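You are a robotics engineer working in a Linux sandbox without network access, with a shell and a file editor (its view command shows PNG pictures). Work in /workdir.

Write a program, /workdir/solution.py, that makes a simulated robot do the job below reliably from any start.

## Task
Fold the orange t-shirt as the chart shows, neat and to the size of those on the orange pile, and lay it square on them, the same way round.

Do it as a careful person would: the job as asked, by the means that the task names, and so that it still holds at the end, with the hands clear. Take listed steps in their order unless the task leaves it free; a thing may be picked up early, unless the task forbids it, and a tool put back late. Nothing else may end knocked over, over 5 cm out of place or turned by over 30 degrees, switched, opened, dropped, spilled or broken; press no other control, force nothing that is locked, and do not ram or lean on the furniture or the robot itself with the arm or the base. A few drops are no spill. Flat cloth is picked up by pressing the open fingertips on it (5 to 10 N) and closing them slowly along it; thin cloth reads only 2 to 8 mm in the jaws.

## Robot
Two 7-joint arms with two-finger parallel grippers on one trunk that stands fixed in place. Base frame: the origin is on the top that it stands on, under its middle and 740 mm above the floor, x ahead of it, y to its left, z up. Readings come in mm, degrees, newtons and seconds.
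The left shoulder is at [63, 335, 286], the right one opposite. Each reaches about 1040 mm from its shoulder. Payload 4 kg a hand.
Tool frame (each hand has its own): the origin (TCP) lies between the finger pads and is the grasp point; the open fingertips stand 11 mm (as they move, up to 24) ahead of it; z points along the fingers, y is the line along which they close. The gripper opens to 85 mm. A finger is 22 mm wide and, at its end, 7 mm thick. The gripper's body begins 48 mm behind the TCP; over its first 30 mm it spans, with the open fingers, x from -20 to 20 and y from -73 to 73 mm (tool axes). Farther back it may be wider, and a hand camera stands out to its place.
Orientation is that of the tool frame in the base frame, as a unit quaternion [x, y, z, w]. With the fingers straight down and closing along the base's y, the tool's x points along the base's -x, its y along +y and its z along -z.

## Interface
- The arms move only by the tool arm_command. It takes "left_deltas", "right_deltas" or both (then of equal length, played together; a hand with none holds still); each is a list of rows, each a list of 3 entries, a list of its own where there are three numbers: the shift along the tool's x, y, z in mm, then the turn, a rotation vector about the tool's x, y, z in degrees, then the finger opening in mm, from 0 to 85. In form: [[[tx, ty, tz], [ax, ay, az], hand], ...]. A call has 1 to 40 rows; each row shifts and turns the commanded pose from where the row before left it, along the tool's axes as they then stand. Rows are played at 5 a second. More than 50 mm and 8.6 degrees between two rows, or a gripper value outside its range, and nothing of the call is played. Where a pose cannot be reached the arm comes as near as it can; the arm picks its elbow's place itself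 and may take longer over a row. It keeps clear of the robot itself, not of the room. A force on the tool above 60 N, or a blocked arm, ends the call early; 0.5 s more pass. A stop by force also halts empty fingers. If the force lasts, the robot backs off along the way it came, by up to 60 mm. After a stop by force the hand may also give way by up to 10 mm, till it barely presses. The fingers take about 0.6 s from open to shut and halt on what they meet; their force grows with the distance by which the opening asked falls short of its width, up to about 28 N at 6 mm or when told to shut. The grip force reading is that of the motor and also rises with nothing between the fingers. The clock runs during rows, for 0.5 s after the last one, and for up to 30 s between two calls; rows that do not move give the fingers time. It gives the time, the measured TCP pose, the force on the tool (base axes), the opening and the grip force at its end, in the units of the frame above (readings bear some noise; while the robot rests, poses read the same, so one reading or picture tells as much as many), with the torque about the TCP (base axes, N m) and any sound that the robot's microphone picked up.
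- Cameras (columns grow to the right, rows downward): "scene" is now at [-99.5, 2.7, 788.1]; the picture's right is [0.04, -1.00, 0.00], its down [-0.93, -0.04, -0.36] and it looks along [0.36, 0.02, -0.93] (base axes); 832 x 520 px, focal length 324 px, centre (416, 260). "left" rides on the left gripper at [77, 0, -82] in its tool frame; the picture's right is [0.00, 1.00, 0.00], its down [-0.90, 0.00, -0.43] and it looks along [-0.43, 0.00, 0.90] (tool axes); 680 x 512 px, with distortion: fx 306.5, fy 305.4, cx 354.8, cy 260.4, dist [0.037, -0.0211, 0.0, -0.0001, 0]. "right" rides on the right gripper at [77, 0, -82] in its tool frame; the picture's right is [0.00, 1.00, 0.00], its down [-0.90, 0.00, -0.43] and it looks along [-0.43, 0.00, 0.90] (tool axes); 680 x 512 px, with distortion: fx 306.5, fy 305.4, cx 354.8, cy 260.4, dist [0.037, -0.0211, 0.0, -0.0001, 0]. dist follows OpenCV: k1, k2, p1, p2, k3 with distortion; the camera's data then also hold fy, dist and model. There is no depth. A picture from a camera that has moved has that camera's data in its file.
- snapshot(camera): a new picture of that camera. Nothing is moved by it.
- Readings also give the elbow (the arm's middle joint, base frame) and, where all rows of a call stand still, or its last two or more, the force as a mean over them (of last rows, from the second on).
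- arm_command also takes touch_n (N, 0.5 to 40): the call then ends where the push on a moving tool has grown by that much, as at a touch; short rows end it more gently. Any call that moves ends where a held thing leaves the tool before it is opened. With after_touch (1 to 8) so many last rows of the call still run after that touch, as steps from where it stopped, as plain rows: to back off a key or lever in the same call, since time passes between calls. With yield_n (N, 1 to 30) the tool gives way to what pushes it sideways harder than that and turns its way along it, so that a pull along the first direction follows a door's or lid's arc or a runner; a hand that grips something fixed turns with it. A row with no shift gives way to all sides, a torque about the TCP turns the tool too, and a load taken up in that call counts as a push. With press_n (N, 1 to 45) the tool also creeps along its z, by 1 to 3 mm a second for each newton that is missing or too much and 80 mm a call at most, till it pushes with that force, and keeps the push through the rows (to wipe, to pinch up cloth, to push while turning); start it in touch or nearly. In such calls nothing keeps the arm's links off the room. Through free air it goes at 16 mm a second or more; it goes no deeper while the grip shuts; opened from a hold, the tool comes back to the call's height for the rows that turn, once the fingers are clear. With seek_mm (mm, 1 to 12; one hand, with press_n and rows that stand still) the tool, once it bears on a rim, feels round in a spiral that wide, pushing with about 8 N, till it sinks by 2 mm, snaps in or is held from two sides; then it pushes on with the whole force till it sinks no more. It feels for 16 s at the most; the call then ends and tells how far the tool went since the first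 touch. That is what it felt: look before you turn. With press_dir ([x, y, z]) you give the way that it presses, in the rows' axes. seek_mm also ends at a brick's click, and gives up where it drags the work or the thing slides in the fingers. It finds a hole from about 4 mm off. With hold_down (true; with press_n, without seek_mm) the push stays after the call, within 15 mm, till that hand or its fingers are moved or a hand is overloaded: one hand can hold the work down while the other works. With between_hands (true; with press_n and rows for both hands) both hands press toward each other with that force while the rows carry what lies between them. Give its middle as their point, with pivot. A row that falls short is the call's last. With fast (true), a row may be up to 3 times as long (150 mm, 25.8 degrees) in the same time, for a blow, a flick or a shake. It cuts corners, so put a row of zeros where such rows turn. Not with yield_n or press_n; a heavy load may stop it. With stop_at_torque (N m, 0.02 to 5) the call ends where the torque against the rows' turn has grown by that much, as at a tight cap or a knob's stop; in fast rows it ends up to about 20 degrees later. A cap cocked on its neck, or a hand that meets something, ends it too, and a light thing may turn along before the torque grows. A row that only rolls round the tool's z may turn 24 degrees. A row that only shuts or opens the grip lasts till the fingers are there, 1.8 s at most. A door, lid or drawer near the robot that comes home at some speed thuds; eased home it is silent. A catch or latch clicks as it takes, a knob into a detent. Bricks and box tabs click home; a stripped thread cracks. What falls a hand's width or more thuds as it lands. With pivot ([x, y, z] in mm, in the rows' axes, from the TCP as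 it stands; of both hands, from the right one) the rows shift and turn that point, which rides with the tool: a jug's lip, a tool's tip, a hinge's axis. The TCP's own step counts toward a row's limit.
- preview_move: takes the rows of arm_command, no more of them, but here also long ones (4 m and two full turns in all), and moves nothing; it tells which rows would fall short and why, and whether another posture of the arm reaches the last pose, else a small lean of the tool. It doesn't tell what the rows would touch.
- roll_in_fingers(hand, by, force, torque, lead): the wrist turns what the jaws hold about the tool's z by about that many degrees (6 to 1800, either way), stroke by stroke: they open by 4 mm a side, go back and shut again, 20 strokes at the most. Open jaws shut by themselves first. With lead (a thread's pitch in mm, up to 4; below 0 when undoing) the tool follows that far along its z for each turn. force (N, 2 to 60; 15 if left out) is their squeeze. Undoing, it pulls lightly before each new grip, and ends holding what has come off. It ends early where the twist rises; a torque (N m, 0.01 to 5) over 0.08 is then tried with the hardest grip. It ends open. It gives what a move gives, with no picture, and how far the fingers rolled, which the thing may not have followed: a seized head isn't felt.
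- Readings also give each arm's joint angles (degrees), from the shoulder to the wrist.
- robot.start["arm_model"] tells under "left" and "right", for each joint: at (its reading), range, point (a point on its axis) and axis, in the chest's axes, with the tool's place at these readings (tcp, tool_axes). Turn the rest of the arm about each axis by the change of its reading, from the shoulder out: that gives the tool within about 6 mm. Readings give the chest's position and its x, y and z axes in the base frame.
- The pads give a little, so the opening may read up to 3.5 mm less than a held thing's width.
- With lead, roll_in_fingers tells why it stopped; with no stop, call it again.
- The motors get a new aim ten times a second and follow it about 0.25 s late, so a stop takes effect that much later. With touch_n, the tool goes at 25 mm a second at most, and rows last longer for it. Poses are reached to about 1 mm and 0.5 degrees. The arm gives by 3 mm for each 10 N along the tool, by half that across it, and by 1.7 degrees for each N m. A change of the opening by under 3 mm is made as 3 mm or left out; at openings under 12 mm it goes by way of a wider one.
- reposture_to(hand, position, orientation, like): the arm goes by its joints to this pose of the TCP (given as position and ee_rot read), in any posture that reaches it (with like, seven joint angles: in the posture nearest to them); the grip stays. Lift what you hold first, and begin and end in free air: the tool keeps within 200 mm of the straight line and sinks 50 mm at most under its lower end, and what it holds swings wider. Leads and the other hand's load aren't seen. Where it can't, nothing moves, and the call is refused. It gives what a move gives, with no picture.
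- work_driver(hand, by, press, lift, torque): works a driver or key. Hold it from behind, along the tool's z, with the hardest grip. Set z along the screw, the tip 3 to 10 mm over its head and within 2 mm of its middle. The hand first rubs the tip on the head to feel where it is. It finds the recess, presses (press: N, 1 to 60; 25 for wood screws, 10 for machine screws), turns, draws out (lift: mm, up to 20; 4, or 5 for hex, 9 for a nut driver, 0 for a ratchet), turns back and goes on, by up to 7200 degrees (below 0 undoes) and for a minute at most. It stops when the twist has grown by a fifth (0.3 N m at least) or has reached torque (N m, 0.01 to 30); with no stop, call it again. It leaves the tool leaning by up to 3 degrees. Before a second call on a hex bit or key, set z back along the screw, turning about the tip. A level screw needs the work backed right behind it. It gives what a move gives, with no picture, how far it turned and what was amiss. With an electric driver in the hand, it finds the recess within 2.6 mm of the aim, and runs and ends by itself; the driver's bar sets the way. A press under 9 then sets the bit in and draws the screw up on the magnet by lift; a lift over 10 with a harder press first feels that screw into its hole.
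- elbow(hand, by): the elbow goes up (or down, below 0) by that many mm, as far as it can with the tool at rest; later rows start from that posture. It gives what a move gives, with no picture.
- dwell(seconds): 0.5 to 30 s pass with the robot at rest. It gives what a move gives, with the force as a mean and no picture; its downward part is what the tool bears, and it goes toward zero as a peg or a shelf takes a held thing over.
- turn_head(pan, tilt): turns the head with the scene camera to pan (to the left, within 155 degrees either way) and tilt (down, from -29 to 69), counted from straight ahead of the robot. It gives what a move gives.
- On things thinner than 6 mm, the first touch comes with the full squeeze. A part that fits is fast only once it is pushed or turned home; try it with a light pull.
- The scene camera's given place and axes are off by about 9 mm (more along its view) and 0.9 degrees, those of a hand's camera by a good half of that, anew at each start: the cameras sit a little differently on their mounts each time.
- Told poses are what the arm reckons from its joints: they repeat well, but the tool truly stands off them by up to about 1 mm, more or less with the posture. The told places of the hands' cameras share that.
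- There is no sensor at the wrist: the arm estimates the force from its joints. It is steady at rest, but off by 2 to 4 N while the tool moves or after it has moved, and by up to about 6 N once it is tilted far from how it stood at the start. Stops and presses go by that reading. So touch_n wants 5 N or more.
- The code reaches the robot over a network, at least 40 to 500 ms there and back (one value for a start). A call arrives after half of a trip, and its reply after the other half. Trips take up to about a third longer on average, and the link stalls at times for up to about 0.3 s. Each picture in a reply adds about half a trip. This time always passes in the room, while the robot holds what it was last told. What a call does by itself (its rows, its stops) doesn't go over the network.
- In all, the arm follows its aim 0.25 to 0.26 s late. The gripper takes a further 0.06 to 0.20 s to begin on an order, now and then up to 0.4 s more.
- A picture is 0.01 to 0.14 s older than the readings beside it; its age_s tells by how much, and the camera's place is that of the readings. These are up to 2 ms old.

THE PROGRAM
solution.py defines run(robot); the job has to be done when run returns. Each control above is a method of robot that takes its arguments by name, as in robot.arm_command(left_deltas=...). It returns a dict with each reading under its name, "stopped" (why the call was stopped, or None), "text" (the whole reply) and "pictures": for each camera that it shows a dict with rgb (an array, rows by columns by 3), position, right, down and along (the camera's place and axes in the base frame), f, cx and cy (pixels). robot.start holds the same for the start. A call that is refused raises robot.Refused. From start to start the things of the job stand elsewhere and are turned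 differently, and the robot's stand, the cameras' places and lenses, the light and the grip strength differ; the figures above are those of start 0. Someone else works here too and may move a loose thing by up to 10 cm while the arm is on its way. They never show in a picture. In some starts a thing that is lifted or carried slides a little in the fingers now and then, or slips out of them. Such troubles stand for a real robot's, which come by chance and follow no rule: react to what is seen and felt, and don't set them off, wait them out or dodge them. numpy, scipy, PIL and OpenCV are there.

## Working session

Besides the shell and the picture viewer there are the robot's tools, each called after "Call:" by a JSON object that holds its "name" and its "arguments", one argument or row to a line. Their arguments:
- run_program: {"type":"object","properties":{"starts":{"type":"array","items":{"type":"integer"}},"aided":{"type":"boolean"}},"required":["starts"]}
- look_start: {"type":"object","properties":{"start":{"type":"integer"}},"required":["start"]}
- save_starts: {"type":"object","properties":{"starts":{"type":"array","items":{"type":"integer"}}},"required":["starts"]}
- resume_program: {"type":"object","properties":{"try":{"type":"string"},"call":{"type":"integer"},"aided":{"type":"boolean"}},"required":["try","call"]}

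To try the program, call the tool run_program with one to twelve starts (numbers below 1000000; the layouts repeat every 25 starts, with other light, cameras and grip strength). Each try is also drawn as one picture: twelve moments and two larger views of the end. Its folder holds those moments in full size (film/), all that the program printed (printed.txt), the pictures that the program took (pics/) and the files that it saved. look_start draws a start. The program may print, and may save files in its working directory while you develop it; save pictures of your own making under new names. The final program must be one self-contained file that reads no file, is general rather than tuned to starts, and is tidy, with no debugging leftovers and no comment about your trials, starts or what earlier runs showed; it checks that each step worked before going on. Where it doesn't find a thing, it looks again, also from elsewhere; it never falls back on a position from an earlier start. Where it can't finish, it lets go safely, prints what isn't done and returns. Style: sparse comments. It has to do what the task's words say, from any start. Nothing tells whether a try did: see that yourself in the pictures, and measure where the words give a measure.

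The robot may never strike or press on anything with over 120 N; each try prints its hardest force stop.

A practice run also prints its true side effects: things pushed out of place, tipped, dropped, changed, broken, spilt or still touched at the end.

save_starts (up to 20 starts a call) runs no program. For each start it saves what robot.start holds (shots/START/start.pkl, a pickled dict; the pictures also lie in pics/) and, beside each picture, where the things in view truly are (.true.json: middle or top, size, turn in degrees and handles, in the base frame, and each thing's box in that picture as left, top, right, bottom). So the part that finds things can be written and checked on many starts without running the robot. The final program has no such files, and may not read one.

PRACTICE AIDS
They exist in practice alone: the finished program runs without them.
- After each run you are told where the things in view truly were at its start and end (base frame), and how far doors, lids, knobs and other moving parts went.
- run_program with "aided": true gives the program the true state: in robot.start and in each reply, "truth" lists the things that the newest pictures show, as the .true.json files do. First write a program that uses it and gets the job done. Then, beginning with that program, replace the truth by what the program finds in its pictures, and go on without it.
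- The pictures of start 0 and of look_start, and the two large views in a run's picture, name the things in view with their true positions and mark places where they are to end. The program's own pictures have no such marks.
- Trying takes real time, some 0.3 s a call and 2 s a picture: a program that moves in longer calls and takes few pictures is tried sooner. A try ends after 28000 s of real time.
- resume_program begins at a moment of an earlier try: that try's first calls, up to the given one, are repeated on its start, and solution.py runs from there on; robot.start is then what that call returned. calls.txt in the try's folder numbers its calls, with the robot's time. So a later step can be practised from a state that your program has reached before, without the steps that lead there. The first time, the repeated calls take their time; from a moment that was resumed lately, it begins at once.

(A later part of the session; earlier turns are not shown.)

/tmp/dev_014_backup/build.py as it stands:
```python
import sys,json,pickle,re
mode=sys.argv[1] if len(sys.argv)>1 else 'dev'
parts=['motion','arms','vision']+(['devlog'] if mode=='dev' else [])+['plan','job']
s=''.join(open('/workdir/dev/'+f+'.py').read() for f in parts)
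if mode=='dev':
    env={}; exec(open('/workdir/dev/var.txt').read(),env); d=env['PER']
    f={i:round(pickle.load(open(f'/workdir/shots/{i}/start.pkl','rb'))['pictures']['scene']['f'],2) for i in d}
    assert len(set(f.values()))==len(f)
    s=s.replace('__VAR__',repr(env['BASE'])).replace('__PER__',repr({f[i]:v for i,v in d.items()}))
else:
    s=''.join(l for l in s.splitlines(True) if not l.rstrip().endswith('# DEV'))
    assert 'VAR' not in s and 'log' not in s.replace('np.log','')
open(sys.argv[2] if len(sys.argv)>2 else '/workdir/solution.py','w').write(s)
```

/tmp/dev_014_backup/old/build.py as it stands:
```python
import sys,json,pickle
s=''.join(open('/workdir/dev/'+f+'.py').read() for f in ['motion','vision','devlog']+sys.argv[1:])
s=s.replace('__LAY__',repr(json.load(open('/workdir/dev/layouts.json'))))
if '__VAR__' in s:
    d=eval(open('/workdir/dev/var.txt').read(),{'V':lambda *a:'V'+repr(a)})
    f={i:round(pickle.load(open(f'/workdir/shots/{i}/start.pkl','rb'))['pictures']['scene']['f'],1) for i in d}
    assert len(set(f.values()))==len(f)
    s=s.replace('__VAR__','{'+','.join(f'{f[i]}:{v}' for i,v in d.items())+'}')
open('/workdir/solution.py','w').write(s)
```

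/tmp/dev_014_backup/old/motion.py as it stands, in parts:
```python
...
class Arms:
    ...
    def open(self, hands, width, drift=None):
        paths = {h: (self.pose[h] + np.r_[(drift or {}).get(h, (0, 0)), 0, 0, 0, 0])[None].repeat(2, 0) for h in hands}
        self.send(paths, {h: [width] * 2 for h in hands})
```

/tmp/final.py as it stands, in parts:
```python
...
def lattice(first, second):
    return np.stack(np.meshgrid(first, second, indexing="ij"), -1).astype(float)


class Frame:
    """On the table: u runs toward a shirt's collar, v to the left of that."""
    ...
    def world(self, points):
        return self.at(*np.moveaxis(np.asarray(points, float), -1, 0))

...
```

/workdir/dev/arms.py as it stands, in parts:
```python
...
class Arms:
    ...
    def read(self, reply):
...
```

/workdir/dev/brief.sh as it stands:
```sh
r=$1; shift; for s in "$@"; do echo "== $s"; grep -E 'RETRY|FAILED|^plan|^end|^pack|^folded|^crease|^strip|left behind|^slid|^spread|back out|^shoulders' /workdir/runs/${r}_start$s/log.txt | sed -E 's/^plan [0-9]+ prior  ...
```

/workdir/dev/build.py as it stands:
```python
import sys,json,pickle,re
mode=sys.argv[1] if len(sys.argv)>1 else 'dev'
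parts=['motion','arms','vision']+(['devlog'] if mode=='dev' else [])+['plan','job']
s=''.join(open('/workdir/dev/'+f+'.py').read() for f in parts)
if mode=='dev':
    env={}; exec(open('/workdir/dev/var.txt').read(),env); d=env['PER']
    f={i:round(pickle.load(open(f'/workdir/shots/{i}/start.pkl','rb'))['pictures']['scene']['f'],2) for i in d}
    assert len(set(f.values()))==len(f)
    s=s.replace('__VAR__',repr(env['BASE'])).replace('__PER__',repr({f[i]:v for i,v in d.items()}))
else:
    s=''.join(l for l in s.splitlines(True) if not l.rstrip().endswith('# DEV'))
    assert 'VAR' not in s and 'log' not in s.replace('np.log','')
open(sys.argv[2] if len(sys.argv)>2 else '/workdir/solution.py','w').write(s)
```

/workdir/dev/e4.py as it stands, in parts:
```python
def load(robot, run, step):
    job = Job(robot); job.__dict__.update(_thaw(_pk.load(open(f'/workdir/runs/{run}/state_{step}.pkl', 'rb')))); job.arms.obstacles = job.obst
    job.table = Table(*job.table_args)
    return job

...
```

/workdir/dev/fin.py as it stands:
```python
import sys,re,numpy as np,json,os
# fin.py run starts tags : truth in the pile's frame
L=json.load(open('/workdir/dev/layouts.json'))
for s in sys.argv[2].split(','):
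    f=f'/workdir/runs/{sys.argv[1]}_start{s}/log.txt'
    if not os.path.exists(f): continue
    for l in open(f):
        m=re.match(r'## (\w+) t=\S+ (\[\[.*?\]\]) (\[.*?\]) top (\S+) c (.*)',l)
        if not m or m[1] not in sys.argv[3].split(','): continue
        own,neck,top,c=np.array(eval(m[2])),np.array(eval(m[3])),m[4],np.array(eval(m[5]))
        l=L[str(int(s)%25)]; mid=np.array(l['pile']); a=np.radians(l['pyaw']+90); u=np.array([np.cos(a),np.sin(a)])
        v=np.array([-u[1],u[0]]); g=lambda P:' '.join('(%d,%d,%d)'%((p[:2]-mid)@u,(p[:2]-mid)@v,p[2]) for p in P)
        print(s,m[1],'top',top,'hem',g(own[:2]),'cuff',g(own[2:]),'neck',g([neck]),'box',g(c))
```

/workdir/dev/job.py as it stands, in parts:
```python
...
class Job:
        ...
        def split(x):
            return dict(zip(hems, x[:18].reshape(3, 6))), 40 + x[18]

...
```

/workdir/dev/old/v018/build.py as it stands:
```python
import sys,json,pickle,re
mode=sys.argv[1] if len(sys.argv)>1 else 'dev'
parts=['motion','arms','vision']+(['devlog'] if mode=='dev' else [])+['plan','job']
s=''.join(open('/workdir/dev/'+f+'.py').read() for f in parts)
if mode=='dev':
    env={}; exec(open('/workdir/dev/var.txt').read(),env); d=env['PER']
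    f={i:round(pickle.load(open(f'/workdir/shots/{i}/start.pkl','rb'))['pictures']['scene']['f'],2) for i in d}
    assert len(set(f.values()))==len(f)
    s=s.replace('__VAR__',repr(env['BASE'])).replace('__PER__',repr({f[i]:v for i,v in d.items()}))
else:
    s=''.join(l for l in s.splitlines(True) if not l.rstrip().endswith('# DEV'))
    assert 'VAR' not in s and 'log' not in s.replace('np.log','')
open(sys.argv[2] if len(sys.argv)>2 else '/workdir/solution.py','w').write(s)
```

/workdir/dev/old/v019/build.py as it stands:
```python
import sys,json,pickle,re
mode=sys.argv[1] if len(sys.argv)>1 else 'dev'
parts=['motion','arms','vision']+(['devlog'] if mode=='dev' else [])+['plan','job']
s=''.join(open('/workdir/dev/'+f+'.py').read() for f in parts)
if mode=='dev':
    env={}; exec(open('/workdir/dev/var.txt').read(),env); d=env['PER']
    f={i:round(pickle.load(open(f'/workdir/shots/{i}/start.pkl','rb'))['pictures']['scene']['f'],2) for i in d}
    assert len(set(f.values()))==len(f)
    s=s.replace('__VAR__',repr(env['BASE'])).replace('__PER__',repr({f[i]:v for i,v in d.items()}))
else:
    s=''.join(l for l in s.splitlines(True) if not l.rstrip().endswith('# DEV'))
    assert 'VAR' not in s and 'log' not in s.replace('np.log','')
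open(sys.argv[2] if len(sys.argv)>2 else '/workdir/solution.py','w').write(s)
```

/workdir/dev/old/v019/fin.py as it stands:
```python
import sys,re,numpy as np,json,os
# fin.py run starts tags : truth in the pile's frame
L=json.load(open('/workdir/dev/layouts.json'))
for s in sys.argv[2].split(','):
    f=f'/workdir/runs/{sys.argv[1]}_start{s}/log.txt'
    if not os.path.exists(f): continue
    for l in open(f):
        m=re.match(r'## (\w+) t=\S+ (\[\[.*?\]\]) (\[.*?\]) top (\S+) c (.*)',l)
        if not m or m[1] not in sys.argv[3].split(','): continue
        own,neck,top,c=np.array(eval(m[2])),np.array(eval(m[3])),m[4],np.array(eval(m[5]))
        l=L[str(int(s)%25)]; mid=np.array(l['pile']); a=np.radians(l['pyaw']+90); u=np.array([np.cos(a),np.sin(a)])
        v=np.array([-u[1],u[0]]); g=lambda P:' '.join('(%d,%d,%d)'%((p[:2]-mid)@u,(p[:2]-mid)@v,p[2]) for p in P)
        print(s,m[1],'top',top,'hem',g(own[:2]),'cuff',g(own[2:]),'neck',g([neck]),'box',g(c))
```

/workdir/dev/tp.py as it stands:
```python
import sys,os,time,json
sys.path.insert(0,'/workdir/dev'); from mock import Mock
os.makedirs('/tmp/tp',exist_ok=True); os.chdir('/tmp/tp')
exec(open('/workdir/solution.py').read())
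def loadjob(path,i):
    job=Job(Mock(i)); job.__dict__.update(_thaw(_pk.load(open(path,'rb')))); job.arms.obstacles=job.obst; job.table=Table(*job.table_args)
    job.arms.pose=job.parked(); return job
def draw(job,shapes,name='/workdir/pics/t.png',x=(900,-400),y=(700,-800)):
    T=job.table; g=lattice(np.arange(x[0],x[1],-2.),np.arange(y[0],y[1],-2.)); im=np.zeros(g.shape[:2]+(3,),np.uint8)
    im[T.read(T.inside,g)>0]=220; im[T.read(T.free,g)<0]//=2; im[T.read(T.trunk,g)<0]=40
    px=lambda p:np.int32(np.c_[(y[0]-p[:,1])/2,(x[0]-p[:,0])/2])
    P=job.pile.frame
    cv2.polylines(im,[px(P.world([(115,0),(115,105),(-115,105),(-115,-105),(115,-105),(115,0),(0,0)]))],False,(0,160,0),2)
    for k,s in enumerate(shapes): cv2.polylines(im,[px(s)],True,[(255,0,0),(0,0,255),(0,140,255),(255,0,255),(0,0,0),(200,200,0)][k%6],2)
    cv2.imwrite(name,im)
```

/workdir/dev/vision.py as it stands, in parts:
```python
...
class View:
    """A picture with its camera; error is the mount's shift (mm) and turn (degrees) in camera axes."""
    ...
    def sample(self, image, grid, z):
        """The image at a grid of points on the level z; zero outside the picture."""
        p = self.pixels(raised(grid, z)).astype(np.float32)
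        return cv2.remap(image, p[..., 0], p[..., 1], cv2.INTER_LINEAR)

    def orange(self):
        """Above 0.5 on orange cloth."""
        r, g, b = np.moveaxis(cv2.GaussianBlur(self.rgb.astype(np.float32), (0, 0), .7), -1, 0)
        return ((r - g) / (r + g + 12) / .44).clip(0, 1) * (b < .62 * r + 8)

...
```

```bash
cd /workdir && python3 - <<'EOF'
open('/workdir/dev/var.txt','w').write("""BASE=dict(short=30,gather=51)
PER={i:dict(short=40,gather=60) for i in (0,13,3,17,10,22)}
PER[5]=dict(short=30,gather=42)
""")
EOF
python3 dev/build.py; grep -n "^PER\|^VAR" solution.py
```

```text
938:VAR={'short': 30, 'gather': 51}
939:PER={324.4: {'short': 40, 'gather': 60}, 347.0: {'short': 40, 'gather': 60}, 357.0: {'short': 40, 'gather': 60}, 333.5: {'short': 40, 'gather': 60}, 313.4: {'short': 40, 'gather': 60}, 413.1: {'short': 40, 'gather': 60}, 379.3: {'short': 30, 'gather': 42}}
```

Call:
{"name": "run_program", "arguments": {
  "starts": [5,23,3,6,17,1,0,19,13,10,22,7],
  "aided": true
}}

```text
start 5: the program ran to its end; ended at 590 s after 208 calls; force stops 0; side effects: none; picture: runs/029_start5/film.png
truly, at the start (base frame, mm): orange t-shirt middle [245.0, 168.0, 23.0], its own corners (two of the hem, then the upper outer ends) [[174.0, -39.0, 2.0], [39.0, 260.0, 2.0], [308.0, 254.0, 1.0], [354.0, 183.0, 1.0]], the middle of its top edge [286.0, 221.0, 35.0], 38% lying open; folding chart middle [532.0, 75.0, 133.0], turned -70.0 degrees; folded orange t-shirt middle [152.0, 526.0, 31.0], turned -77.0 degrees; folded orange t-shirt middle [151.0, 535.0, 10.0], turned -80.0 degrees
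truly, at the end (base frame, mm): orange t-shirt middle [145.0, 540.0, 52.0], its own corners (two of the hem, then the upper outer ends) [[216.0, 635.0, 46.0], [237.0, 496.0, 49.0], [192.0, 516.0, 46.0], [199.0, 580.0, 52.0]], the middle of its top edge [270.0, 587.0, 27.0], 31% lying open; folded orange t-shirt middle [151.0, 525.0, 31.0], turned -78.0 degrees; spray starch can middle [680.0, -400.0, 102.0], turned -114.0 degrees; folded orange t-shirt middle [151.0, 535.0, 10.0], turned -80.0 degrees
Not done: the shirt does not lie square on the pile

start 23: the program ran to its end; ended at 472 s after 192 calls; force stops 0; side effects: none; picture: runs/029_start23/film.png
truly, at the start (base frame, mm): orange t-shirt middle [146.0, -101.0, 23.0], its own corners (two of the hem, then the upper outer ends) [[204.0, 109.0, 2.0], [357.0, -181.0, 2.0], [88.0, -191.0, 1.0], [38.0, -123.0, 1.0]], the middle of its top edge [107.0, -156.0, 35.0], 38% lying open; folded orange t-shirt middle [484.0, -312.0, 31.0], turned 141.0 degrees; folded orange t-shirt middle [489.0, -317.0, 10.0], turned 138.0 degrees
truly, at the end (base frame, mm): orange t-shirt middle [491.0, -302.0, 52.0], its own corners (two of the hem, then the upper outer ends) [[453.0, -416.0, 52.0], [357.0, -347.0, 53.0], [442.0, -301.0, 46.0], [435.0, -286.0, 53.0]], the middle of its top edge [422.0, -394.0, 52.0], 29% lying open; folded orange t-shirt middle [484.0, -312.0, 31.0], turned 141.0 degrees; folded orange t-shirt middle [489.0, -317.0, 10.0], turned 138.0 degrees

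start 3: the program ran to its end; ended at 509 s after 201 calls; force stops 0; side effects: none; picture: runs/029_start3/film.png
truly, at the start (base frame, mm): orange t-shirt middle [182.0, -159.0, 23.0], its own corners (two of the hem, then the upper outer ends) [[156.0, 58.0, 2.0], [407.0, -152.0, 2.0], [162.0, -264.0, 1.0], [90.0, -221.0, 1.0]], the middle of its top edge [167.0, -225.0, 35.0], 38% lying open; folded orange t-shirt middle [473.0, -360.0, 31.0], turned 125.0 degrees; folded orange t-shirt middle [472.0, -357.0, 10.0], turned 122.0 degrees
truly, at the end (base frame, mm): orange t-shirt middle [484.0, -357.0, 53.0], its own corners (two of the hem, then the upper outer ends) [[429.0, -458.0, 44.0], [354.0, -327.0, 43.0], [408.0, -353.0, 45.0], [460.0, -374.0, 50.0]], the middle of its top edge [362.0, -406.0, 43.0], 31% lying open; folded orange t-shirt middle [473.0, -360.0, 31.0], turned 125.0 degrees; folded orange t-shirt middle [472.0, -357.0, 10.0], turned 122.0 degrees

start 6: the program ran to its end; ended at 516 s after 185 calls; force stops 0; side effects: none; picture: runs/029_start6/film.png
truly, at the start (base frame, mm): orange t-shirt middle [180.0, -122.0, 23.0], its own corners (two of the hem, then the upper outer ends) [[208.0, 95.0, 2.0], [401.0, -171.0, 2.0], [135.0, -219.0, 1.0], [77.0, -159.0, 1.0]], the middle of its top edge [150.0, -182.0, 35.0], 38% lying open; folded orange t-shirt middle [439.0, -375.0, 31.0], turned 134.0 degrees; folded orange t-shirt middle [442.0, -374.0, 10.0], turned 131.0 degrees
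truly, at the end (base frame, mm): orange t-shirt middle [450.0, -372.0, 53.0], its own corners (two of the hem, then the upper outer ends) [[404.0, -462.0, 44.0], [291.0, -371.0, 51.0], [396.0, -389.0, 50.0], [432.0, -415.0, 59.0]], the middle of its top edge [359.0, -459.0, 43.0], 30% lying open; folded orange t-shirt middle [439.0, -375.0, 31.0], turned 134.0 degrees; folded orange t-shirt middle [442.0, -374.0, 10.0], turned 131.0 degrees

start 17: the program ran to its end; ended at 460 s after 168 calls; force stops 0; side effects: none; picture: runs/029_start17/film.png
truly, at the start (base frame, mm): orange t-shirt middle [309.0, -244.0, 23.0], its own corners (two of the hem, then the upper outer ends) [[245.0, -35.0, 2.0], [530.0, -197.0, 2.0], [309.0, -351.0, 1.0], [230.0, -321.0, 1.0]], the middle of its top edge [307.0, -311.0, 35.0], 38% lying open; folding chart middle [197.0, -613.0, 133.0], turned 133.0 degrees; folded orange t-shirt middle [623.0, -531.0, 31.0], turned 141.0 degrees; folded orange t-shirt middle [628.0, -536.0, 10.0], turned 138.0 degrees
truly, at the end (base frame, mm): orange t-shirt middle [628.0, -525.0, 53.0], its own corners (two of the hem, then the upper outer ends) [[591.0, -610.0, 50.0], [537.0, -581.0, 54.0], [614.0, -575.0, 52.0], [571.0, -522.0, 51.0]], the middle of its top edge [545.0, -596.0, 52.0], 27% lying open; folding chart middle [197.0, -613.0, 133.0], turned 133.0 degrees; folded orange t-shirt middle [623.0, -531.0, 31.0], turned 141.0 degrees; folded orange t-shirt middle [628.0, -536.0, 10.0], turned 138.0 degrees

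start 1: the program ran to its end; ended at 445 s after 174 calls; force stops 0; side effects: none; picture: runs/029_start1/film.png
truly, at the start (base frame, mm): orange t-shirt middle [284.0, -190.0, 23.0], its own corners (two of the hem, then the upper outer ends) [[253.0, 26.0, 2.0], [509.0, -178.0, 2.0], [267.0, -296.0, 1.0], [194.0, -254.0, 1.0]], the middle of its top edge [271.0, -256.0, 34.0], 38% lying open; folded orange t-shirt middle [573.0, -408.0, 31.0], turned 156.0 degrees; folded orange t-shirt middle [579.0, -411.0, 10.0], turned 153.0 degrees; folding chart middle [47.0, -558.0, 133.0], turned 138.0 degrees
truly, at the end (base frame, mm): orange t-shirt middle [572.0, -406.0, 53.0], its own corners (two of the hem, then the upper outer ends) [[575.0, -512.0, 55.0], [486.0, -495.0, 51.0], [560.0, -434.0, 50.0], [535.0, -410.0, 49.0]], the middle of its top edge [520.0, -515.0, 53.0], 29% lying open; folded orange t-shirt middle [573.0, -408.0, 31.0], turned 156.0 degrees; folded orange t-shirt middle [579.0, -411.0, 10.0], turned 153.0 degrees; folding chart middle [47.0, -558.0, 133.0], turned 138.0 degrees

start 0: the program ran to its end; ended at 478 s after 192 calls; force stops 0; side effects: none; picture: runs/029_start0/film.png
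truly, at the start (base frame, mm): orange t-shirt middle [66.0, -145.0, 23.0], its own corners (two of the hem, then the upper outer ends) [[191.0, 34.0, 2.0], [239.0, -290.0, 2.0], [-18.0, -210.0, 1.0], [-43.0, -130.0, 1.0]], the middle of its top edge [12.0, -184.0, 34.0], 38% lying open; folded orange t-shirt middle [114.0, -535.0, 31.0], turned 108.0 degrees; folded orange t-shirt middle [116.0, -544.0, 10.0], turned 105.0 degrees
truly, at the end (base frame, mm): orange t-shirt middle [132.0, -524.0, 52.0], its own corners (two of the hem, then the upper outer ends) [[58.0, -623.0, 50.0], [19.0, -521.0, 51.0], [105.0, -532.0, 52.0], [107.0, -517.0, 47.0]], the middle of its top edge [15.0, -555.0, 51.0], 29% lying open; folded orange t-shirt middle [114.0, -535.0, 31.0], turned 108.0 degrees; folded orange t-shirt middle [116.0, -544.0, 10.0], turned 105.0 degrees

start 19: the program ran to its end; ended at 461 s after 188 calls; force stops 0; side effects: none; picture: runs/029_start19/film.png
truly, at the start (base frame, mm): orange t-shirt middle [70.0, -161.0, 23.0], its own corners (two of the hem, then the upper outer ends) [[234.0, -16.0, 2.0], [203.0, -343.0, 2.0], [-28.0, -204.0, 1.0], [-33.0, -120.0, 1.0]], the middle of its top edge [7.0, -186.0, 35.0], 38% lying open; folded orange t-shirt middle [149.0, -562.0, 31.0], turned 81.0 degrees; folded orange t-shirt middle [151.0, -558.0, 10.0], turned 78.0 degrees
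truly, at the end (base frame, mm): orange t-shirt middle [167.0, -568.0, 53.0], its own corners (two of the hem, then the upper outer ends) [[54.0, -582.0, 51.0], [66.0, -502.0, 56.0], [138.0, -610.0, 51.0], [138.0, -580.0, 51.0]], the middle of its top edge [48.0, -535.0, 46.0], 28% lying open; folded orange t-shirt middle [149.0, -562.0, 31.0], turned 81.0 degrees; folded orange t-shirt middle [151.0, -558.0, 10.0], turned 78.0 degrees

start 13: the program ran to its end; ended at 515 s after 182 calls; force stops 0; side effects: none; picture: runs/029_start13/film.png
truly, at the start (base frame, mm): orange t-shirt middle [163.0, -154.0, 23.0], its own corners (two of the hem, then the upper outer ends) [[293.0, 21.0, 2.0], [332.0, -305.0, 2.0], [77.0, -217.0, 1.0], [55.0, -136.0, 1.0]], the middle of its top edge [108.0, -192.0, 35.0], 38% lying open; folded orange t-shirt middle [215.0, -557.0, 31.0], turned 109.0 degrees; folded orange t-shirt middle [217.0, -565.0, 10.0], turned 106.0 degrees
truly, at the end (base frame, mm): orange t-shirt middle [225.0, -551.0, 53.0], its own corners (two of the hem, then the upper outer ends) [[152.0, -628.0, 55.0], [119.0, -553.0, 52.0], [197.0, -549.0, 51.0], [194.0, -524.0, 50.0]], the middle of its top edge [108.0, -592.0, 43.0], 29% lying open; folded orange t-shirt middle [215.0, -557.0, 31.0], turned 109.0 degrees; folded orange t-shirt middle [217.0, -565.0, 10.0], turned 106.0 degrees

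start 10: the program ran to its end; ended at 460 s after 180 calls; force stops 0; side effects: none; picture: runs/029_start10/film.png
truly, at the start (base frame, mm): orange t-shirt middle [155.0, -205.0, 23.0], its own corners (two of the hem, then the upper outer ends) [[340.0, -89.0, 2.0], [257.0, -406.0, 2.0], [52.0, -232.0, 1.0], [60.0, -148.0, 1.0]], the middle of its top edge [89.0, -220.0, 35.0], 38% lying open; folded orange t-shirt middle [165.0, -574.0, 31.0], turned 67.0 degrees; folded orange t-shirt middle [166.0, -582.0, 10.0], turned 64.0 degrees
truly, at the end (base frame, mm): orange t-shirt middle [177.0, -584.0, 53.0], its own corners (two of the hem, then the upper outer ends) [[71.0, -572.0, 51.0], [117.0, -484.0, 53.0], [131.0, -613.0, 52.0], [137.0, -580.0, 50.0]], the middle of its top edge [80.0, -511.0, 43.0], 28% lying open; folded orange t-shirt middle [165.0, -574.0, 31.0], turned 67.0 degrees; folded orange t-shirt middle [166.0, -582.0, 10.0], turned 64.0 degrees

start 22: the program ran to its end; ended at 461 s after 183 calls; force stops 0; side effects: none; picture: runs/029_start22/film.png
truly, at the start (base frame, mm): orange t-shirt middle [172.0, -201.0, 23.0], its own corners (two of the hem, then the upper outer ends) [[354.0, -80.0, 2.0], [280.0, -399.0, 2.0], [70.0, -231.0, 1.0], [76.0, -147.0, 1.0]], the middle of its top edge [107.0, -218.0, 35.0], 37% lying open; folded orange t-shirt middle [212.0, -612.0, 31.0], turned 108.0 degrees; folded orange t-shirt middle [214.0, -621.0, 10.0], turned 105.0 degrees
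truly, at the end (base frame, mm): orange t-shirt middle [221.0, -609.0, 55.0], its own corners (two of the hem, then the upper outer ends) [[147.0, -673.0, 51.0], [102.0, -591.0, 51.0], [211.0, -606.0, 47.0], [201.0, -640.0, 47.0]], the middle of its top edge [98.0, -643.0, 42.0], 27% lying open; folded orange t-shirt middle [212.0, -612.0, 31.0], turned 108.0 degrees; folded orange t-shirt middle [214.0, -621.0, 10.0], turned 105.0 degrees

start 7: the program ran to its end; ended at 526 s after 186 calls; force stops 0; side effects: none; picture: runs/029_start7/film.png
truly, at the start (base frame, mm): orange t-shirt middle [116.0, -187.0, 23.0], its own corners (two of the hem, then the upper outer ends) [[260.0, -23.0, 2.0], [272.0, -350.0, 2.0], [25.0, -243.0, 1.0], [9.0, -161.0, 1.0]], the middle of its top edge [58.0, -221.0, 35.0], 38% lying open; folded orange t-shirt middle [210.0, -549.0, 31.0], turned 69.0 degrees; folded orange t-shirt middle [211.0, -555.0, 10.0], turned 67.0 degrees
truly, at the end (base frame, mm): orange t-shirt middle [225.0, -554.0, 54.0], its own corners (two of the hem, then the upper outer ends) [[107.0, -555.0, 58.0], [140.0, -472.0, 52.0], [191.0, -578.0, 46.0], [214.0, -561.0, 50.0]], the middle of its top edge [118.0, -506.0, 47.0], 28% lying open; folded orange t-shirt middle [210.0, -549.0, 31.0], turned 70.0 degrees; folded orange t-shirt middle [211.0, -555.0, 10.0], turned 67.0 degrees
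```

```bash
cd /workdir; bash dev/brief.sh 029 5 23 6 1 19 7 3 17 0 13 10 22 | sed -E 's/ \[[0-9, ]+\] (-?1 )?\[[-0-9,]+\] [^;]*;//g; s/slid [^;]*;//g'; python3 dev/fin.py 029 5,23,6,1,19,7,3,17,0,13,10,22 end | awk '!s[$1]++'; python3 dev/grid.py 029 5,23,6,1,19,7,3,17,0,13,10,22 pack1,end 0.75 3 "(0,340,0,340)"
```

```text
== 5
spread [481,454] 168 [232,17];crease [119,120,114,111];crease [114,103,90,78];strip [-104, -104, -100, -99, 100, 107, 101, 98] neck [480,-9];shoulders 75.0 [-2,-2] 2;folded [288,-70] -71 [264,203];pack [251,-110] -100left behind [0. 0.] [7.6, 7.2];   back out right;end ([6,14], 5.9, [261,220], [29,17]);RETRY inspect the shirt does not lie square on the pile;end ([1,14], 6.1, [252,220], [32,16]);RETRY inspect the shirt does not lie square on the pile;end ([8,12], 4.1, [264,221], [28,20]);RETRY inspect the shirt does not lie square on the pile;FAILED the shirt does not lie square on the pile; moved 0 0 4 0 0 0 0 0 0 top 77.0 top 77.0 top 77.0
== 23
spread [485,333] 134 [226,19];crease [107,108,103,100];crease [105,112,113,109];strip [-108, -106, -100, -100, 108, 108, 102, 97] neck [483,-1];shoulders 75.0 [-3,-7] 1;folded [232,-35] -54 [252,219];pack [269,-75] 24left behind [0. 0.] [8.1, 6.8];end ([-4,0], 0.6, [239,221], [2,-4]); moved 0 0 0 0 0 0 0 0 top 73.0
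== 6
spread [485,339] 135 [227,16];crease [107,110,103,98];crease [75,101,109,111];strip [-100, -101, -100, -103, 90, 103, 102, 97] neck [481,-6];shoulders 75.0 [3,-6] 2;folded [279,-71] -49 [264,216];pack [280,-110] 10left behind [0. 0.] [6.8, 8.0];end ([0,-4], 0.1, [249,224], [18,2]); moved 0 0 0 0 0 0 0 0 top 76.0
== 1
spread [487,443] 171 [228,4];crease [110,114,113,104];crease [89,104,112,117];strip [-103, -109, -108, -108, 104, 109, 109, 106] neck [491,11];shoulders 75.0 [4,-2] -1;folded [278,-11] 129 [262,219];pack [279,-89] 90left behind [0. 0.] [6.9, 7.6];end ([6,-2], 6.1, [243,219], [18,-12]); moved 0 0 0 0 0 0 0 0 top 74.0
== 19
spread [487,441] 167 [225,-7];crease [110,117,111,104];crease [106,114,115,114];strip [-102, -108, -106, -104, 105, 108, 106, 104] neck [486,-1];shoulders 120.0 [6,0] -2;folded [234,-25] -93 [257,212];pack [193,-107] 25left behind [0. 0.] [9.1, 8.4];   back out left;end ([-6,4], -2.4, [247,216], [0,-8]); moved 0 0 0 0 0 0 0 0 top 74.0
== 7
spread [488,456] 171 [226,7];crease [101,104,99,94];crease [118,118,114,112];strip [-104, -104, -103, -104, 103, 105, 103, 103] neck [483,-4];shoulders 75.0 [-1,2] 0;folded [274,-98] -94 [255,212];pack [254,-42] -6left behind [0. 0.] [7.0, 8.1];end ([-5,1], -0.9, [246,217], [1,-3]); moved 0 0 0 0 0 0 0 0 top 74.0
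== 3
spread [480,340] 128 [223,36];crease [109,110,105,101];RETRY fold_side the fingers missed the cloth;crease [100,110,114,114];strip [-108, -104, -100, -101, 109, 104, 102, 97] neck [480,-8];shoulders 75.0 [1,-3] 4;folded [261,-44] -53 [268,227];pack [262,-63] 33left behind [0. 0.] [7.6, 6.9];end ([-2,4], -0.7, [254,225], [25,0]); moved 0 0 0 0 0 0 0 0 0 top 74.0
== 17
spread [484,423] 166 [223,-11];crease [93,104,106,99];crease [98,107,110,110];strip [-97, -100, -100, -102, 98, 101, 100, 103] neck [485,1];shoulders 120.0 [6,-11] 1;folded [302,-169] 164 [261,206];pack [298,-174] 86left behind [0. 0.] [8.5, 7.9];end ([-4,1], 0.7, [235,208], [12,-3]); moved 0 0 0 0 0 0 0 0 top 90.0
== 0
spread [490,457] 167 [225,1];crease [104,106,102,102];crease [124,122,117,118];strip [-111, -109, -107, -109, 108, 111, 109, 108] neck [484,7];shoulders 120.0 [5,6] -2;folded [231,67] 85 [266,218];pack [189,-109] 46left behind [0.   0.02] [6.8, 7.6];   back out left;end ([-10,-3], 3.1, [245,226], [-1,-21]); moved 0 0 0 0 0 0 0 0 top 80.0
== 13
spread [486,450] 170 [229,3];crease [106,108,105,102];crease [114,112,109,107];strip [-105, -104, -105, -104, 102, 106, 106, 103] neck [484,0];shoulders 120.0 [3,-5] 1;folded [290,56] 91 [264,211];pack [249,-81] 73left behind [0. 0.] [8.5, 8.5];   back out left;end ([-2,0], 4.2, [247,216], [11,-10]); moved 0 0 0 0 0 0 0 0 top 83.0
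== 10
spread [478,458] 168 [224,2];crease [107,103,95,80];crease [110,114,110,108];strip [-104, -103, -101, -102, 98, 104, 103, 102] neck [480,5];shoulders 75.0 [-5,-10] -4;folded [259,-188] -86 [261,209];pack [259,-58] 1left behind [0. 0.] [8.8, 7.2];end ([-9,3], -5.2, [240,212], [7,-5]); moved 0 0 0 1 0 0 0 0 top 76.0
== 22
spread [485,436] 168 [224,-9];crease [101,102,94,83];crease [117,114,108,107];strip [-105, -104, -103, -100, 105, 105, 102, 101] neck [484,2];shoulders 75.0 [-3,-3] 0;folded [216,-61] -108 [260,206];pack [255,-65] -12left behind [0. 0.] [7.6, 8.3];   back out left;end ([1,0], 1.0, [246,213], [17,-5]); moved 0 0 0 0 0 0 0 0 top 88.0
5 end top 77.0 hem (86,91,46) (76,-48,49) cuff (36,-18,46) (57,42,52) neck (128,32,27) box (-109,-95,66) (131,-79,45) (112,134,30) (-125,100,49)
23 end top 73.0 hem (100,41,52) (107,-76,53) cuff (17,-39,46) (10,-54,53) neck (102,3,52) box (-115,-106,43) (108,-113,36) (103,109,51) (-117,108,54)
6 end top 76.0 hem (85,38,44) (103,-105,51) cuff (40,-19,50) (32,23,59) neck (115,4,43) box (102,-114,46) (112,99,51) (-122,111,46) (-110,-105,55)
1 end top 74.0 hem (94,44,55) (114,-44,51) cuff (29,-1,50) (17,-33,49) neck (119,-4,53) box (-100,-115,56) (112,-105,53) (105,98,53) (-119,101,58)
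19 end top 74.0 hem (90,34,51) (91,-46,56) cuff (3,49,51) (8,19,51) neck (103,-10,46) box (83,-107,54) (106,88,58) (-118,119,54) (-129,-96,53)
7 end top 74.0 hem (94,42,58) (92,-46,52) cuff (7,33,46) (-8,9,50) neck (101,-7,47) box (87,-111,41) (109,94,43) (-117,112,49) (-126,-99,56)
3 end top 74.0 hem (92,55,44) (78,-95,43) cuff (49,-43,45) (18,4,50) neck (117,-25,43) box (108,-97,51) (126,71,50) (-110,120,52) (-124,-90,46)
17 end top 90.0 hem (81,24,50) (92,-35,54) cuff (39,20,52) (25,-46,51) neck (99,-19,52) box (-113,-101,56) (105,-93,63) (112,88,51) (-119,103,48)
0 end top 80.0 hem (80,66,50) (86,-42,51) cuff (7,-5,52) (1,-19,47) neck (100,-11,51) box (-118,-113,64) (87,-111,43) (78,108,42) (-134,101,44)
13 end top 83.0 hem (82,46,55) (89,-35,52) cuff (14,-13,51) (9,-38,50) neck (112,-1,43) box (-107,-119,50) (94,-102,55) (103,97,56) (-125,101,56)
10 end top 76.0 hem (87,34,51) (79,-64,53) cuff (16,49,52) (23,16,50) neck (102,-24,43) box (77,-110,47) (103,89,48) (-105,119,49) (-131,-91,47)
22 end top 88.0 hem (80,37,51) (98,-53,51) cuff (0,-6,47) (19,23,47) neck (117,-5,42) box (-113,-97,77) (85,-109,50) (120,95,54) (-114,97,52)
```

View /workdir/pics/t.png

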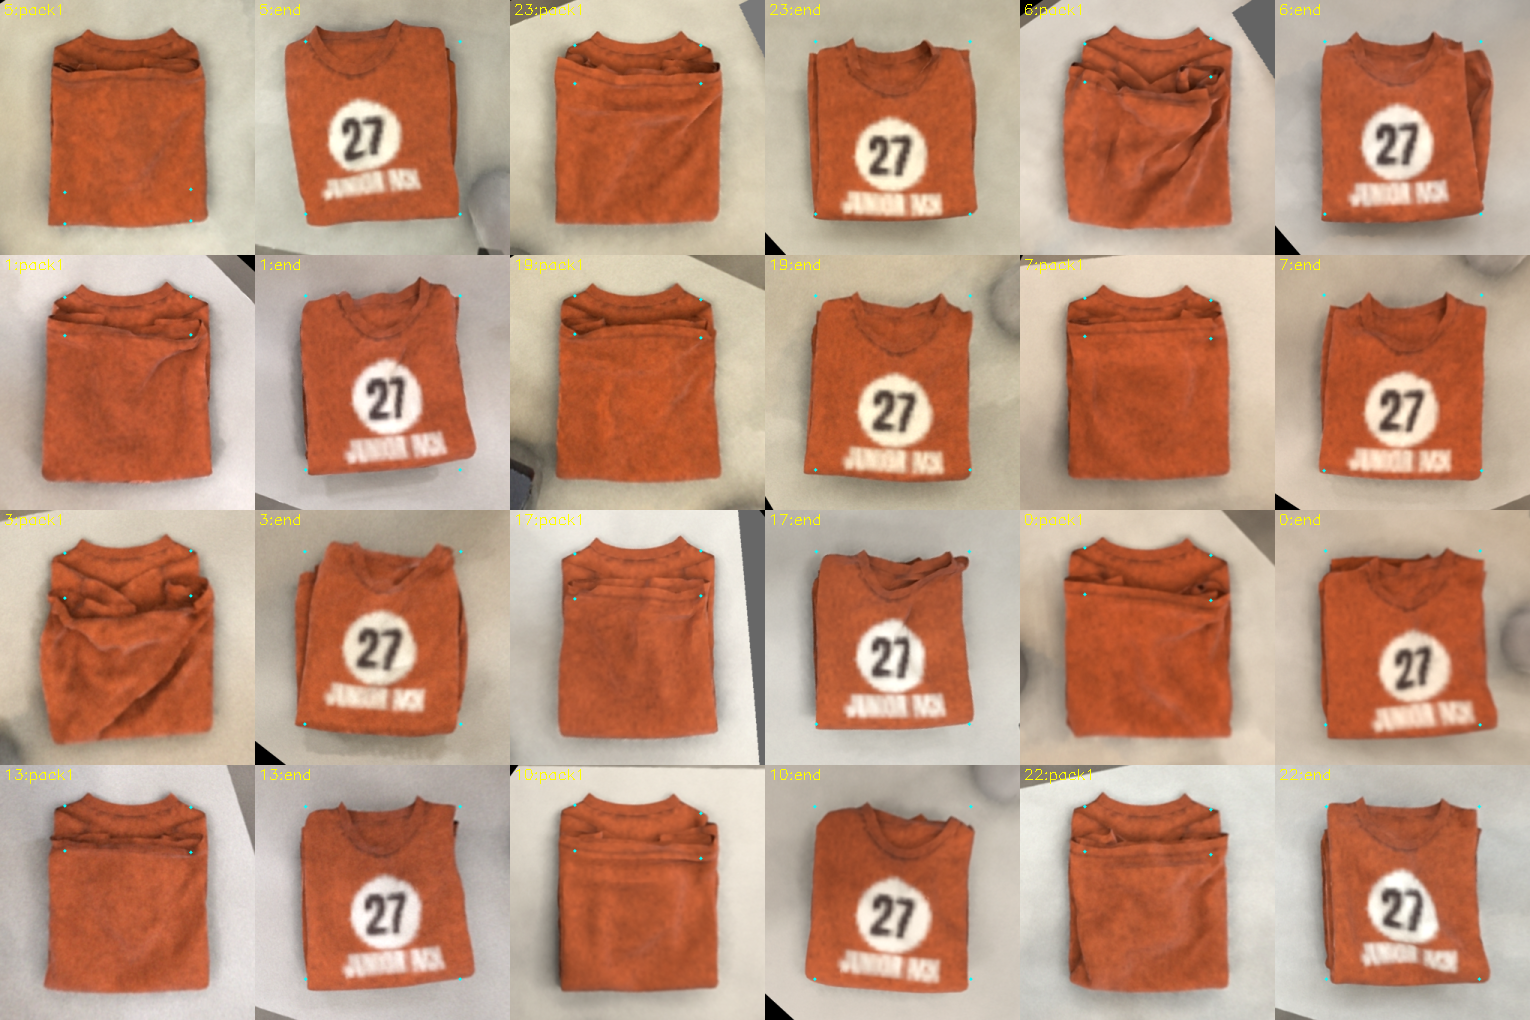

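```bash
cd /workdir && python3 dev/grid.py 029 23,6,3 flat,drag,half,strip,moved 0.8 1 "(70,460,80,460)"; grep -E '^side|^crease|^slid|^strip|^hem|^## (flat|drag|half|strip|moved|lift)|RETRY' runs/029_start{23,6,3}/log.txt | cut -d: -f2- | cut -c1-110
```

```text
## flat t=0 [[-47, 118, 8], [135, 341, -49], [393, 76, -156], [180, -145, 1]] [398, -66, 2] top 27.0 c [[137, 
side -1 [64,261] -44 [[20,-176],[386,-227]]
## drag t=0 [[48, 223, 16], [134, 345, -36], [388, 83, -155], [364, 37, 13]] [395, -68, 2] top 23.0 c [[134, 3
crease [107,108,103,100]
## half t=0 [[28, 159, 15], [166, 281, 10], [459, 28, -13], [292, -92, 14]] [301, -203, 2] top 23.0 c [[-40, 1
slid [[-4,11],[476,-1]]
side 1 [53,198] -58 [[20,148],[382,229]]
## strip t=0 [[36, 170, 15], [99, 236, 22], [299, -110, 22], [299, -80, 10]] [312, -192, 2] top 28.0 c [[-30, 
crease [105,112,113,109]
## moved t=0 [[64, 164, 15], [142, 244, 19], [336, -108, 22], [336, -78, 10]] [351, -191, 2] top 28.0 c [[-3, 
slid [[-3,-11],[477,0]]
strip ['-108', '-106', '-100', '-100', '108', '108', '102', '97'] neck [483,-1]
hem [[4,-88],[-2,89]]
## lift t=0 [[184, -17, 162], [281, 36, 169], [285, -45, 22], [285, -15, 10]] [300, -128, 2] top 178.0 c [[79,
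## flat t=0 [[-52, 148, 11], [150, 332, -78], [402, 67, -149], [176, -144, 1]] [387, -77, 2] top 22.0 c [[-52,
side -1 [71,267] -48 [[20,-174],[386,-227]]
## drag t=0 [[56, 239, 14], [147, 335, -67], [398, 71, -152], [329, -16, 30]] [390, -75, 2] top 30.0 c [[144, 
crease [107,110,103,98]
## half t=0 [[29, 172, 12], [192, 289, 7], [463, 23, -18], [254, -131, 30]] [304, -201, 2] top 31.0 c [[-37, 1
slid [[-4,10],[476,-2]]
side 1 [52,198] -58 [[20,147],[386,228]]
## strip t=0 [[34, 177, 12], [116, 232, 13], [298, -111, 25], [259, -127, 19]] [316, -188, 2] top 33.0 c [[-31
crease [75,101,109,111]
## moved t=0 [[101, 129, 12], [194, 196, 4], [377, -150, 25], [338, -166, 20]] [395, -226, 2] top 33.0 c [[36,
slid [[-2,-14],[478,1]]
strip ['-100', '-101', '-100', '-103', '90', '103', '102', '97'] neck [481,-6]
hem [[-2,-78],[4,71]]
## lift t=0 [[256, -68, 166], [331, 3, 177], [327, -92, 25], [289, -111, 19]] [352, -168, 2] top 177.0 c [[111
## flat t=0 [[-38, 184, 10], [151, 322, -104], [406, 63, -154], [170, -128, 1]] [384, -67, 2] top 21.0 c [[-38
side -1 [96,294] -51 [[20,-172],[385,-229]]
## drag t=0 [[67, 263, 12], [149, 323, -100], [408, 61, -152], [328, 10, 27]] [382, -73, 2] top 30.0 c [[7, 22
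crease [109,110,105,101]
## half t=0 [[20, 168, 11], [190, 287, 1], [460, 24, -9], [254, -116, 27]] [299, -205, 2] top 30.0 c [[-42, 13
slid [[-3,9],[477,-3]]
side 1 [52,197] -58 [[20,152],[383,234]]
RETRY fold_side the fingers missed the cloth
side 1 [57,205] -57 [[20,142],[386,220]]
## strip t=0 [[32, 182, 10], [149, 252, 3], [312, -100, 25], [269, -98, 17]] [321, -181, 2] top 33.0 c [[-27, 
crease [100,110,114,114]
## moved t=0 [[81, 158, 12], [213, 237, 12], [371, -117, 25], [327, -116, 18]] [381, -199, 2] top 31.0 c [[22,
slid [[-5,-7],[475,0]]
strip ['-108', '-104', '-100', '-101', '109', '104', '102', '97'] neck [480,-8]
hem [[-2,-87],[2,97]]
## lift t=0 [[200, -26, 165], [333, 53, 169], [323, -58, 25], [280, -61, 18]] [340, -141, 2] top 178.0 c [[100
```

View /workdir/pics/t.png

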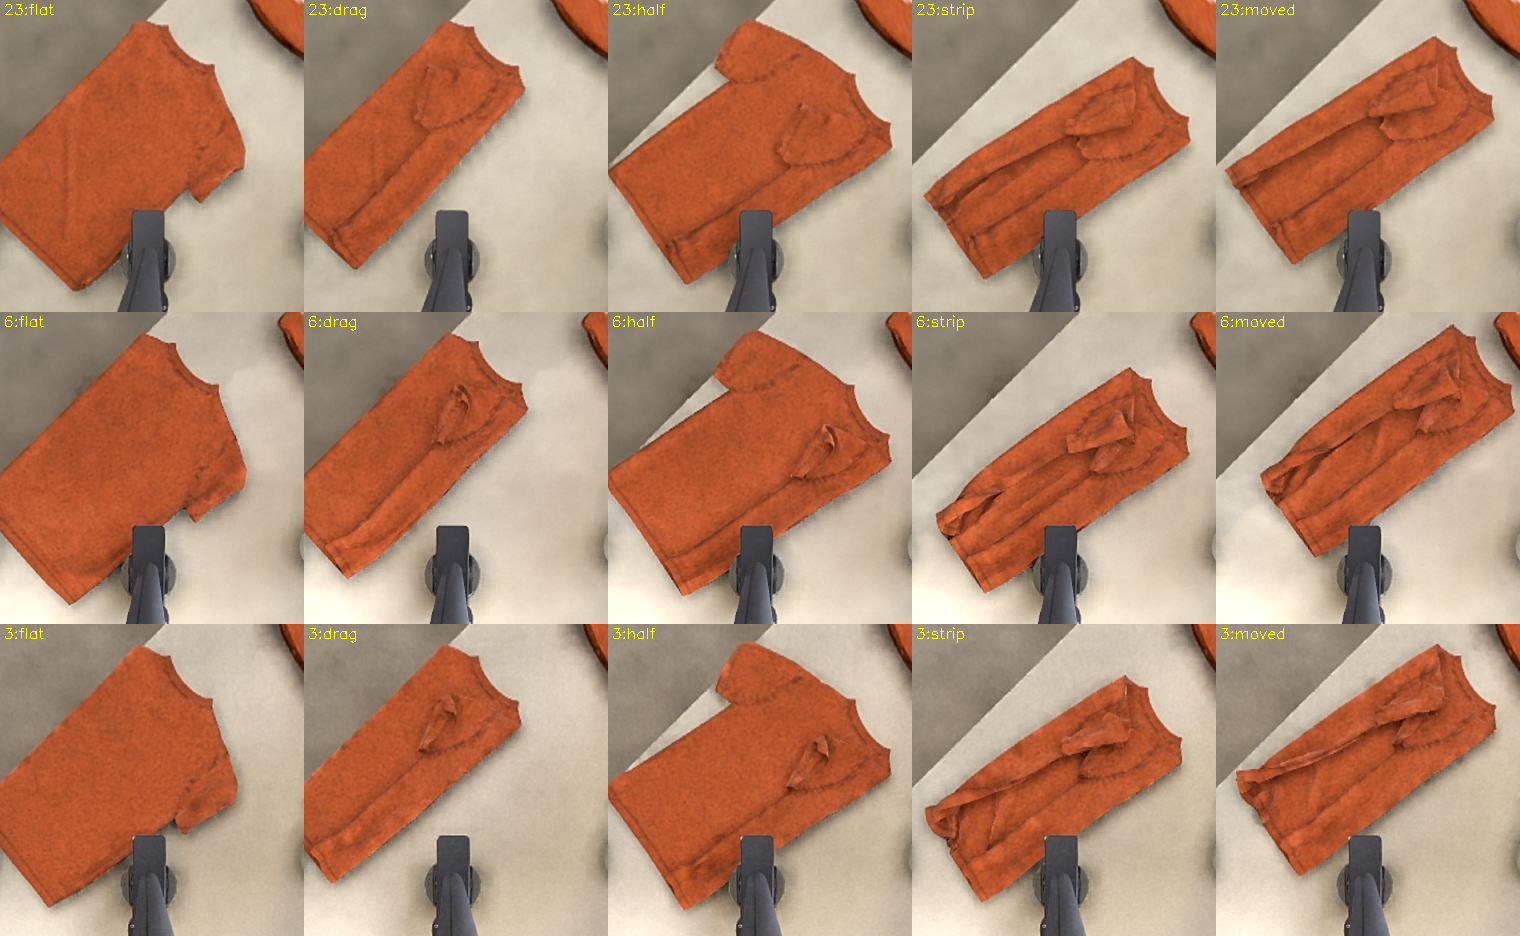

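```bash
cd /workdir && cat > dev/stereo.py <<'EOF'
import sys
exec(open('/workdir/dev/tp.py').read())
ims=[]
for s in sys.argv[2].split(','):
    pics,err,o,d=_pk.load(open(f'/workdir/runs/{sys.argv[1]}_start{s}/stereo.pkl','rb'))
    V=[View(p,err) for p in pics]; F=Frame(o,d); g=F.world(lattice(np.arange(150,-150,-1.2),np.arange(140,-140,-1.2)))
    def hp(v):
        x=v.rgb.astype(np.float32).mean(-1); return cv2.GaussianBlur(x,(0,0),1.)-cv2.GaussianBlur(x,(0,0),5)
    H=[hp(v) for v in V]; zs=np.arange(30,100,1.); C=[]
    b=lambda x:cv2.GaussianBlur(x,(0,0),5)
    for z in zs:
        a=[v.sample(h,g,z) for v,h in zip(V,H)]
        C.append(sum(b(a[i]*a[j])/np.sqrt(b(a[i]**2)*b(a[j]**2)+1e-4) for i,j in ((0,1),(1,2),(0,2))))
    C=np.array(C); Z=ndimage.median_filter(zs[C.argmax(0)],7); ok=C.max(0)>1.2
    col=cv2.applyColorMap(np.uint8(((Z-45)/40).clip(0,1)*255),cv2.COLORMAP_JET); col[~ok]=0
    rgb=V[1].sample(V[1].rgb,g,62.)[...,::-1]; m=ok&(ndimage.binary_fill_holes(V[1].sample(V[1].orange(),g,62.)>.5))
    im=np.hstack([rgb,col]).copy(); cv2.putText(im,f'{s} med {np.median(Z[m]):.0f} p99 {np.percentile(Z[m],99):.0f}',(3,14),0,.5,(0,255,255),1); ims.append(im)
while len(ims)%3: ims.append(ims[0]*0)
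cv2.imwrite('/workdir/pics/t.png',np.vstack([np.hstack(ims[i:i+3]) for i in range(0,len(ims),3)]))
EOF
python3 dev/stereo.py 029 5,23,6,1,19,7,3,17,0,13,10,22
```

```text
(no output)
```

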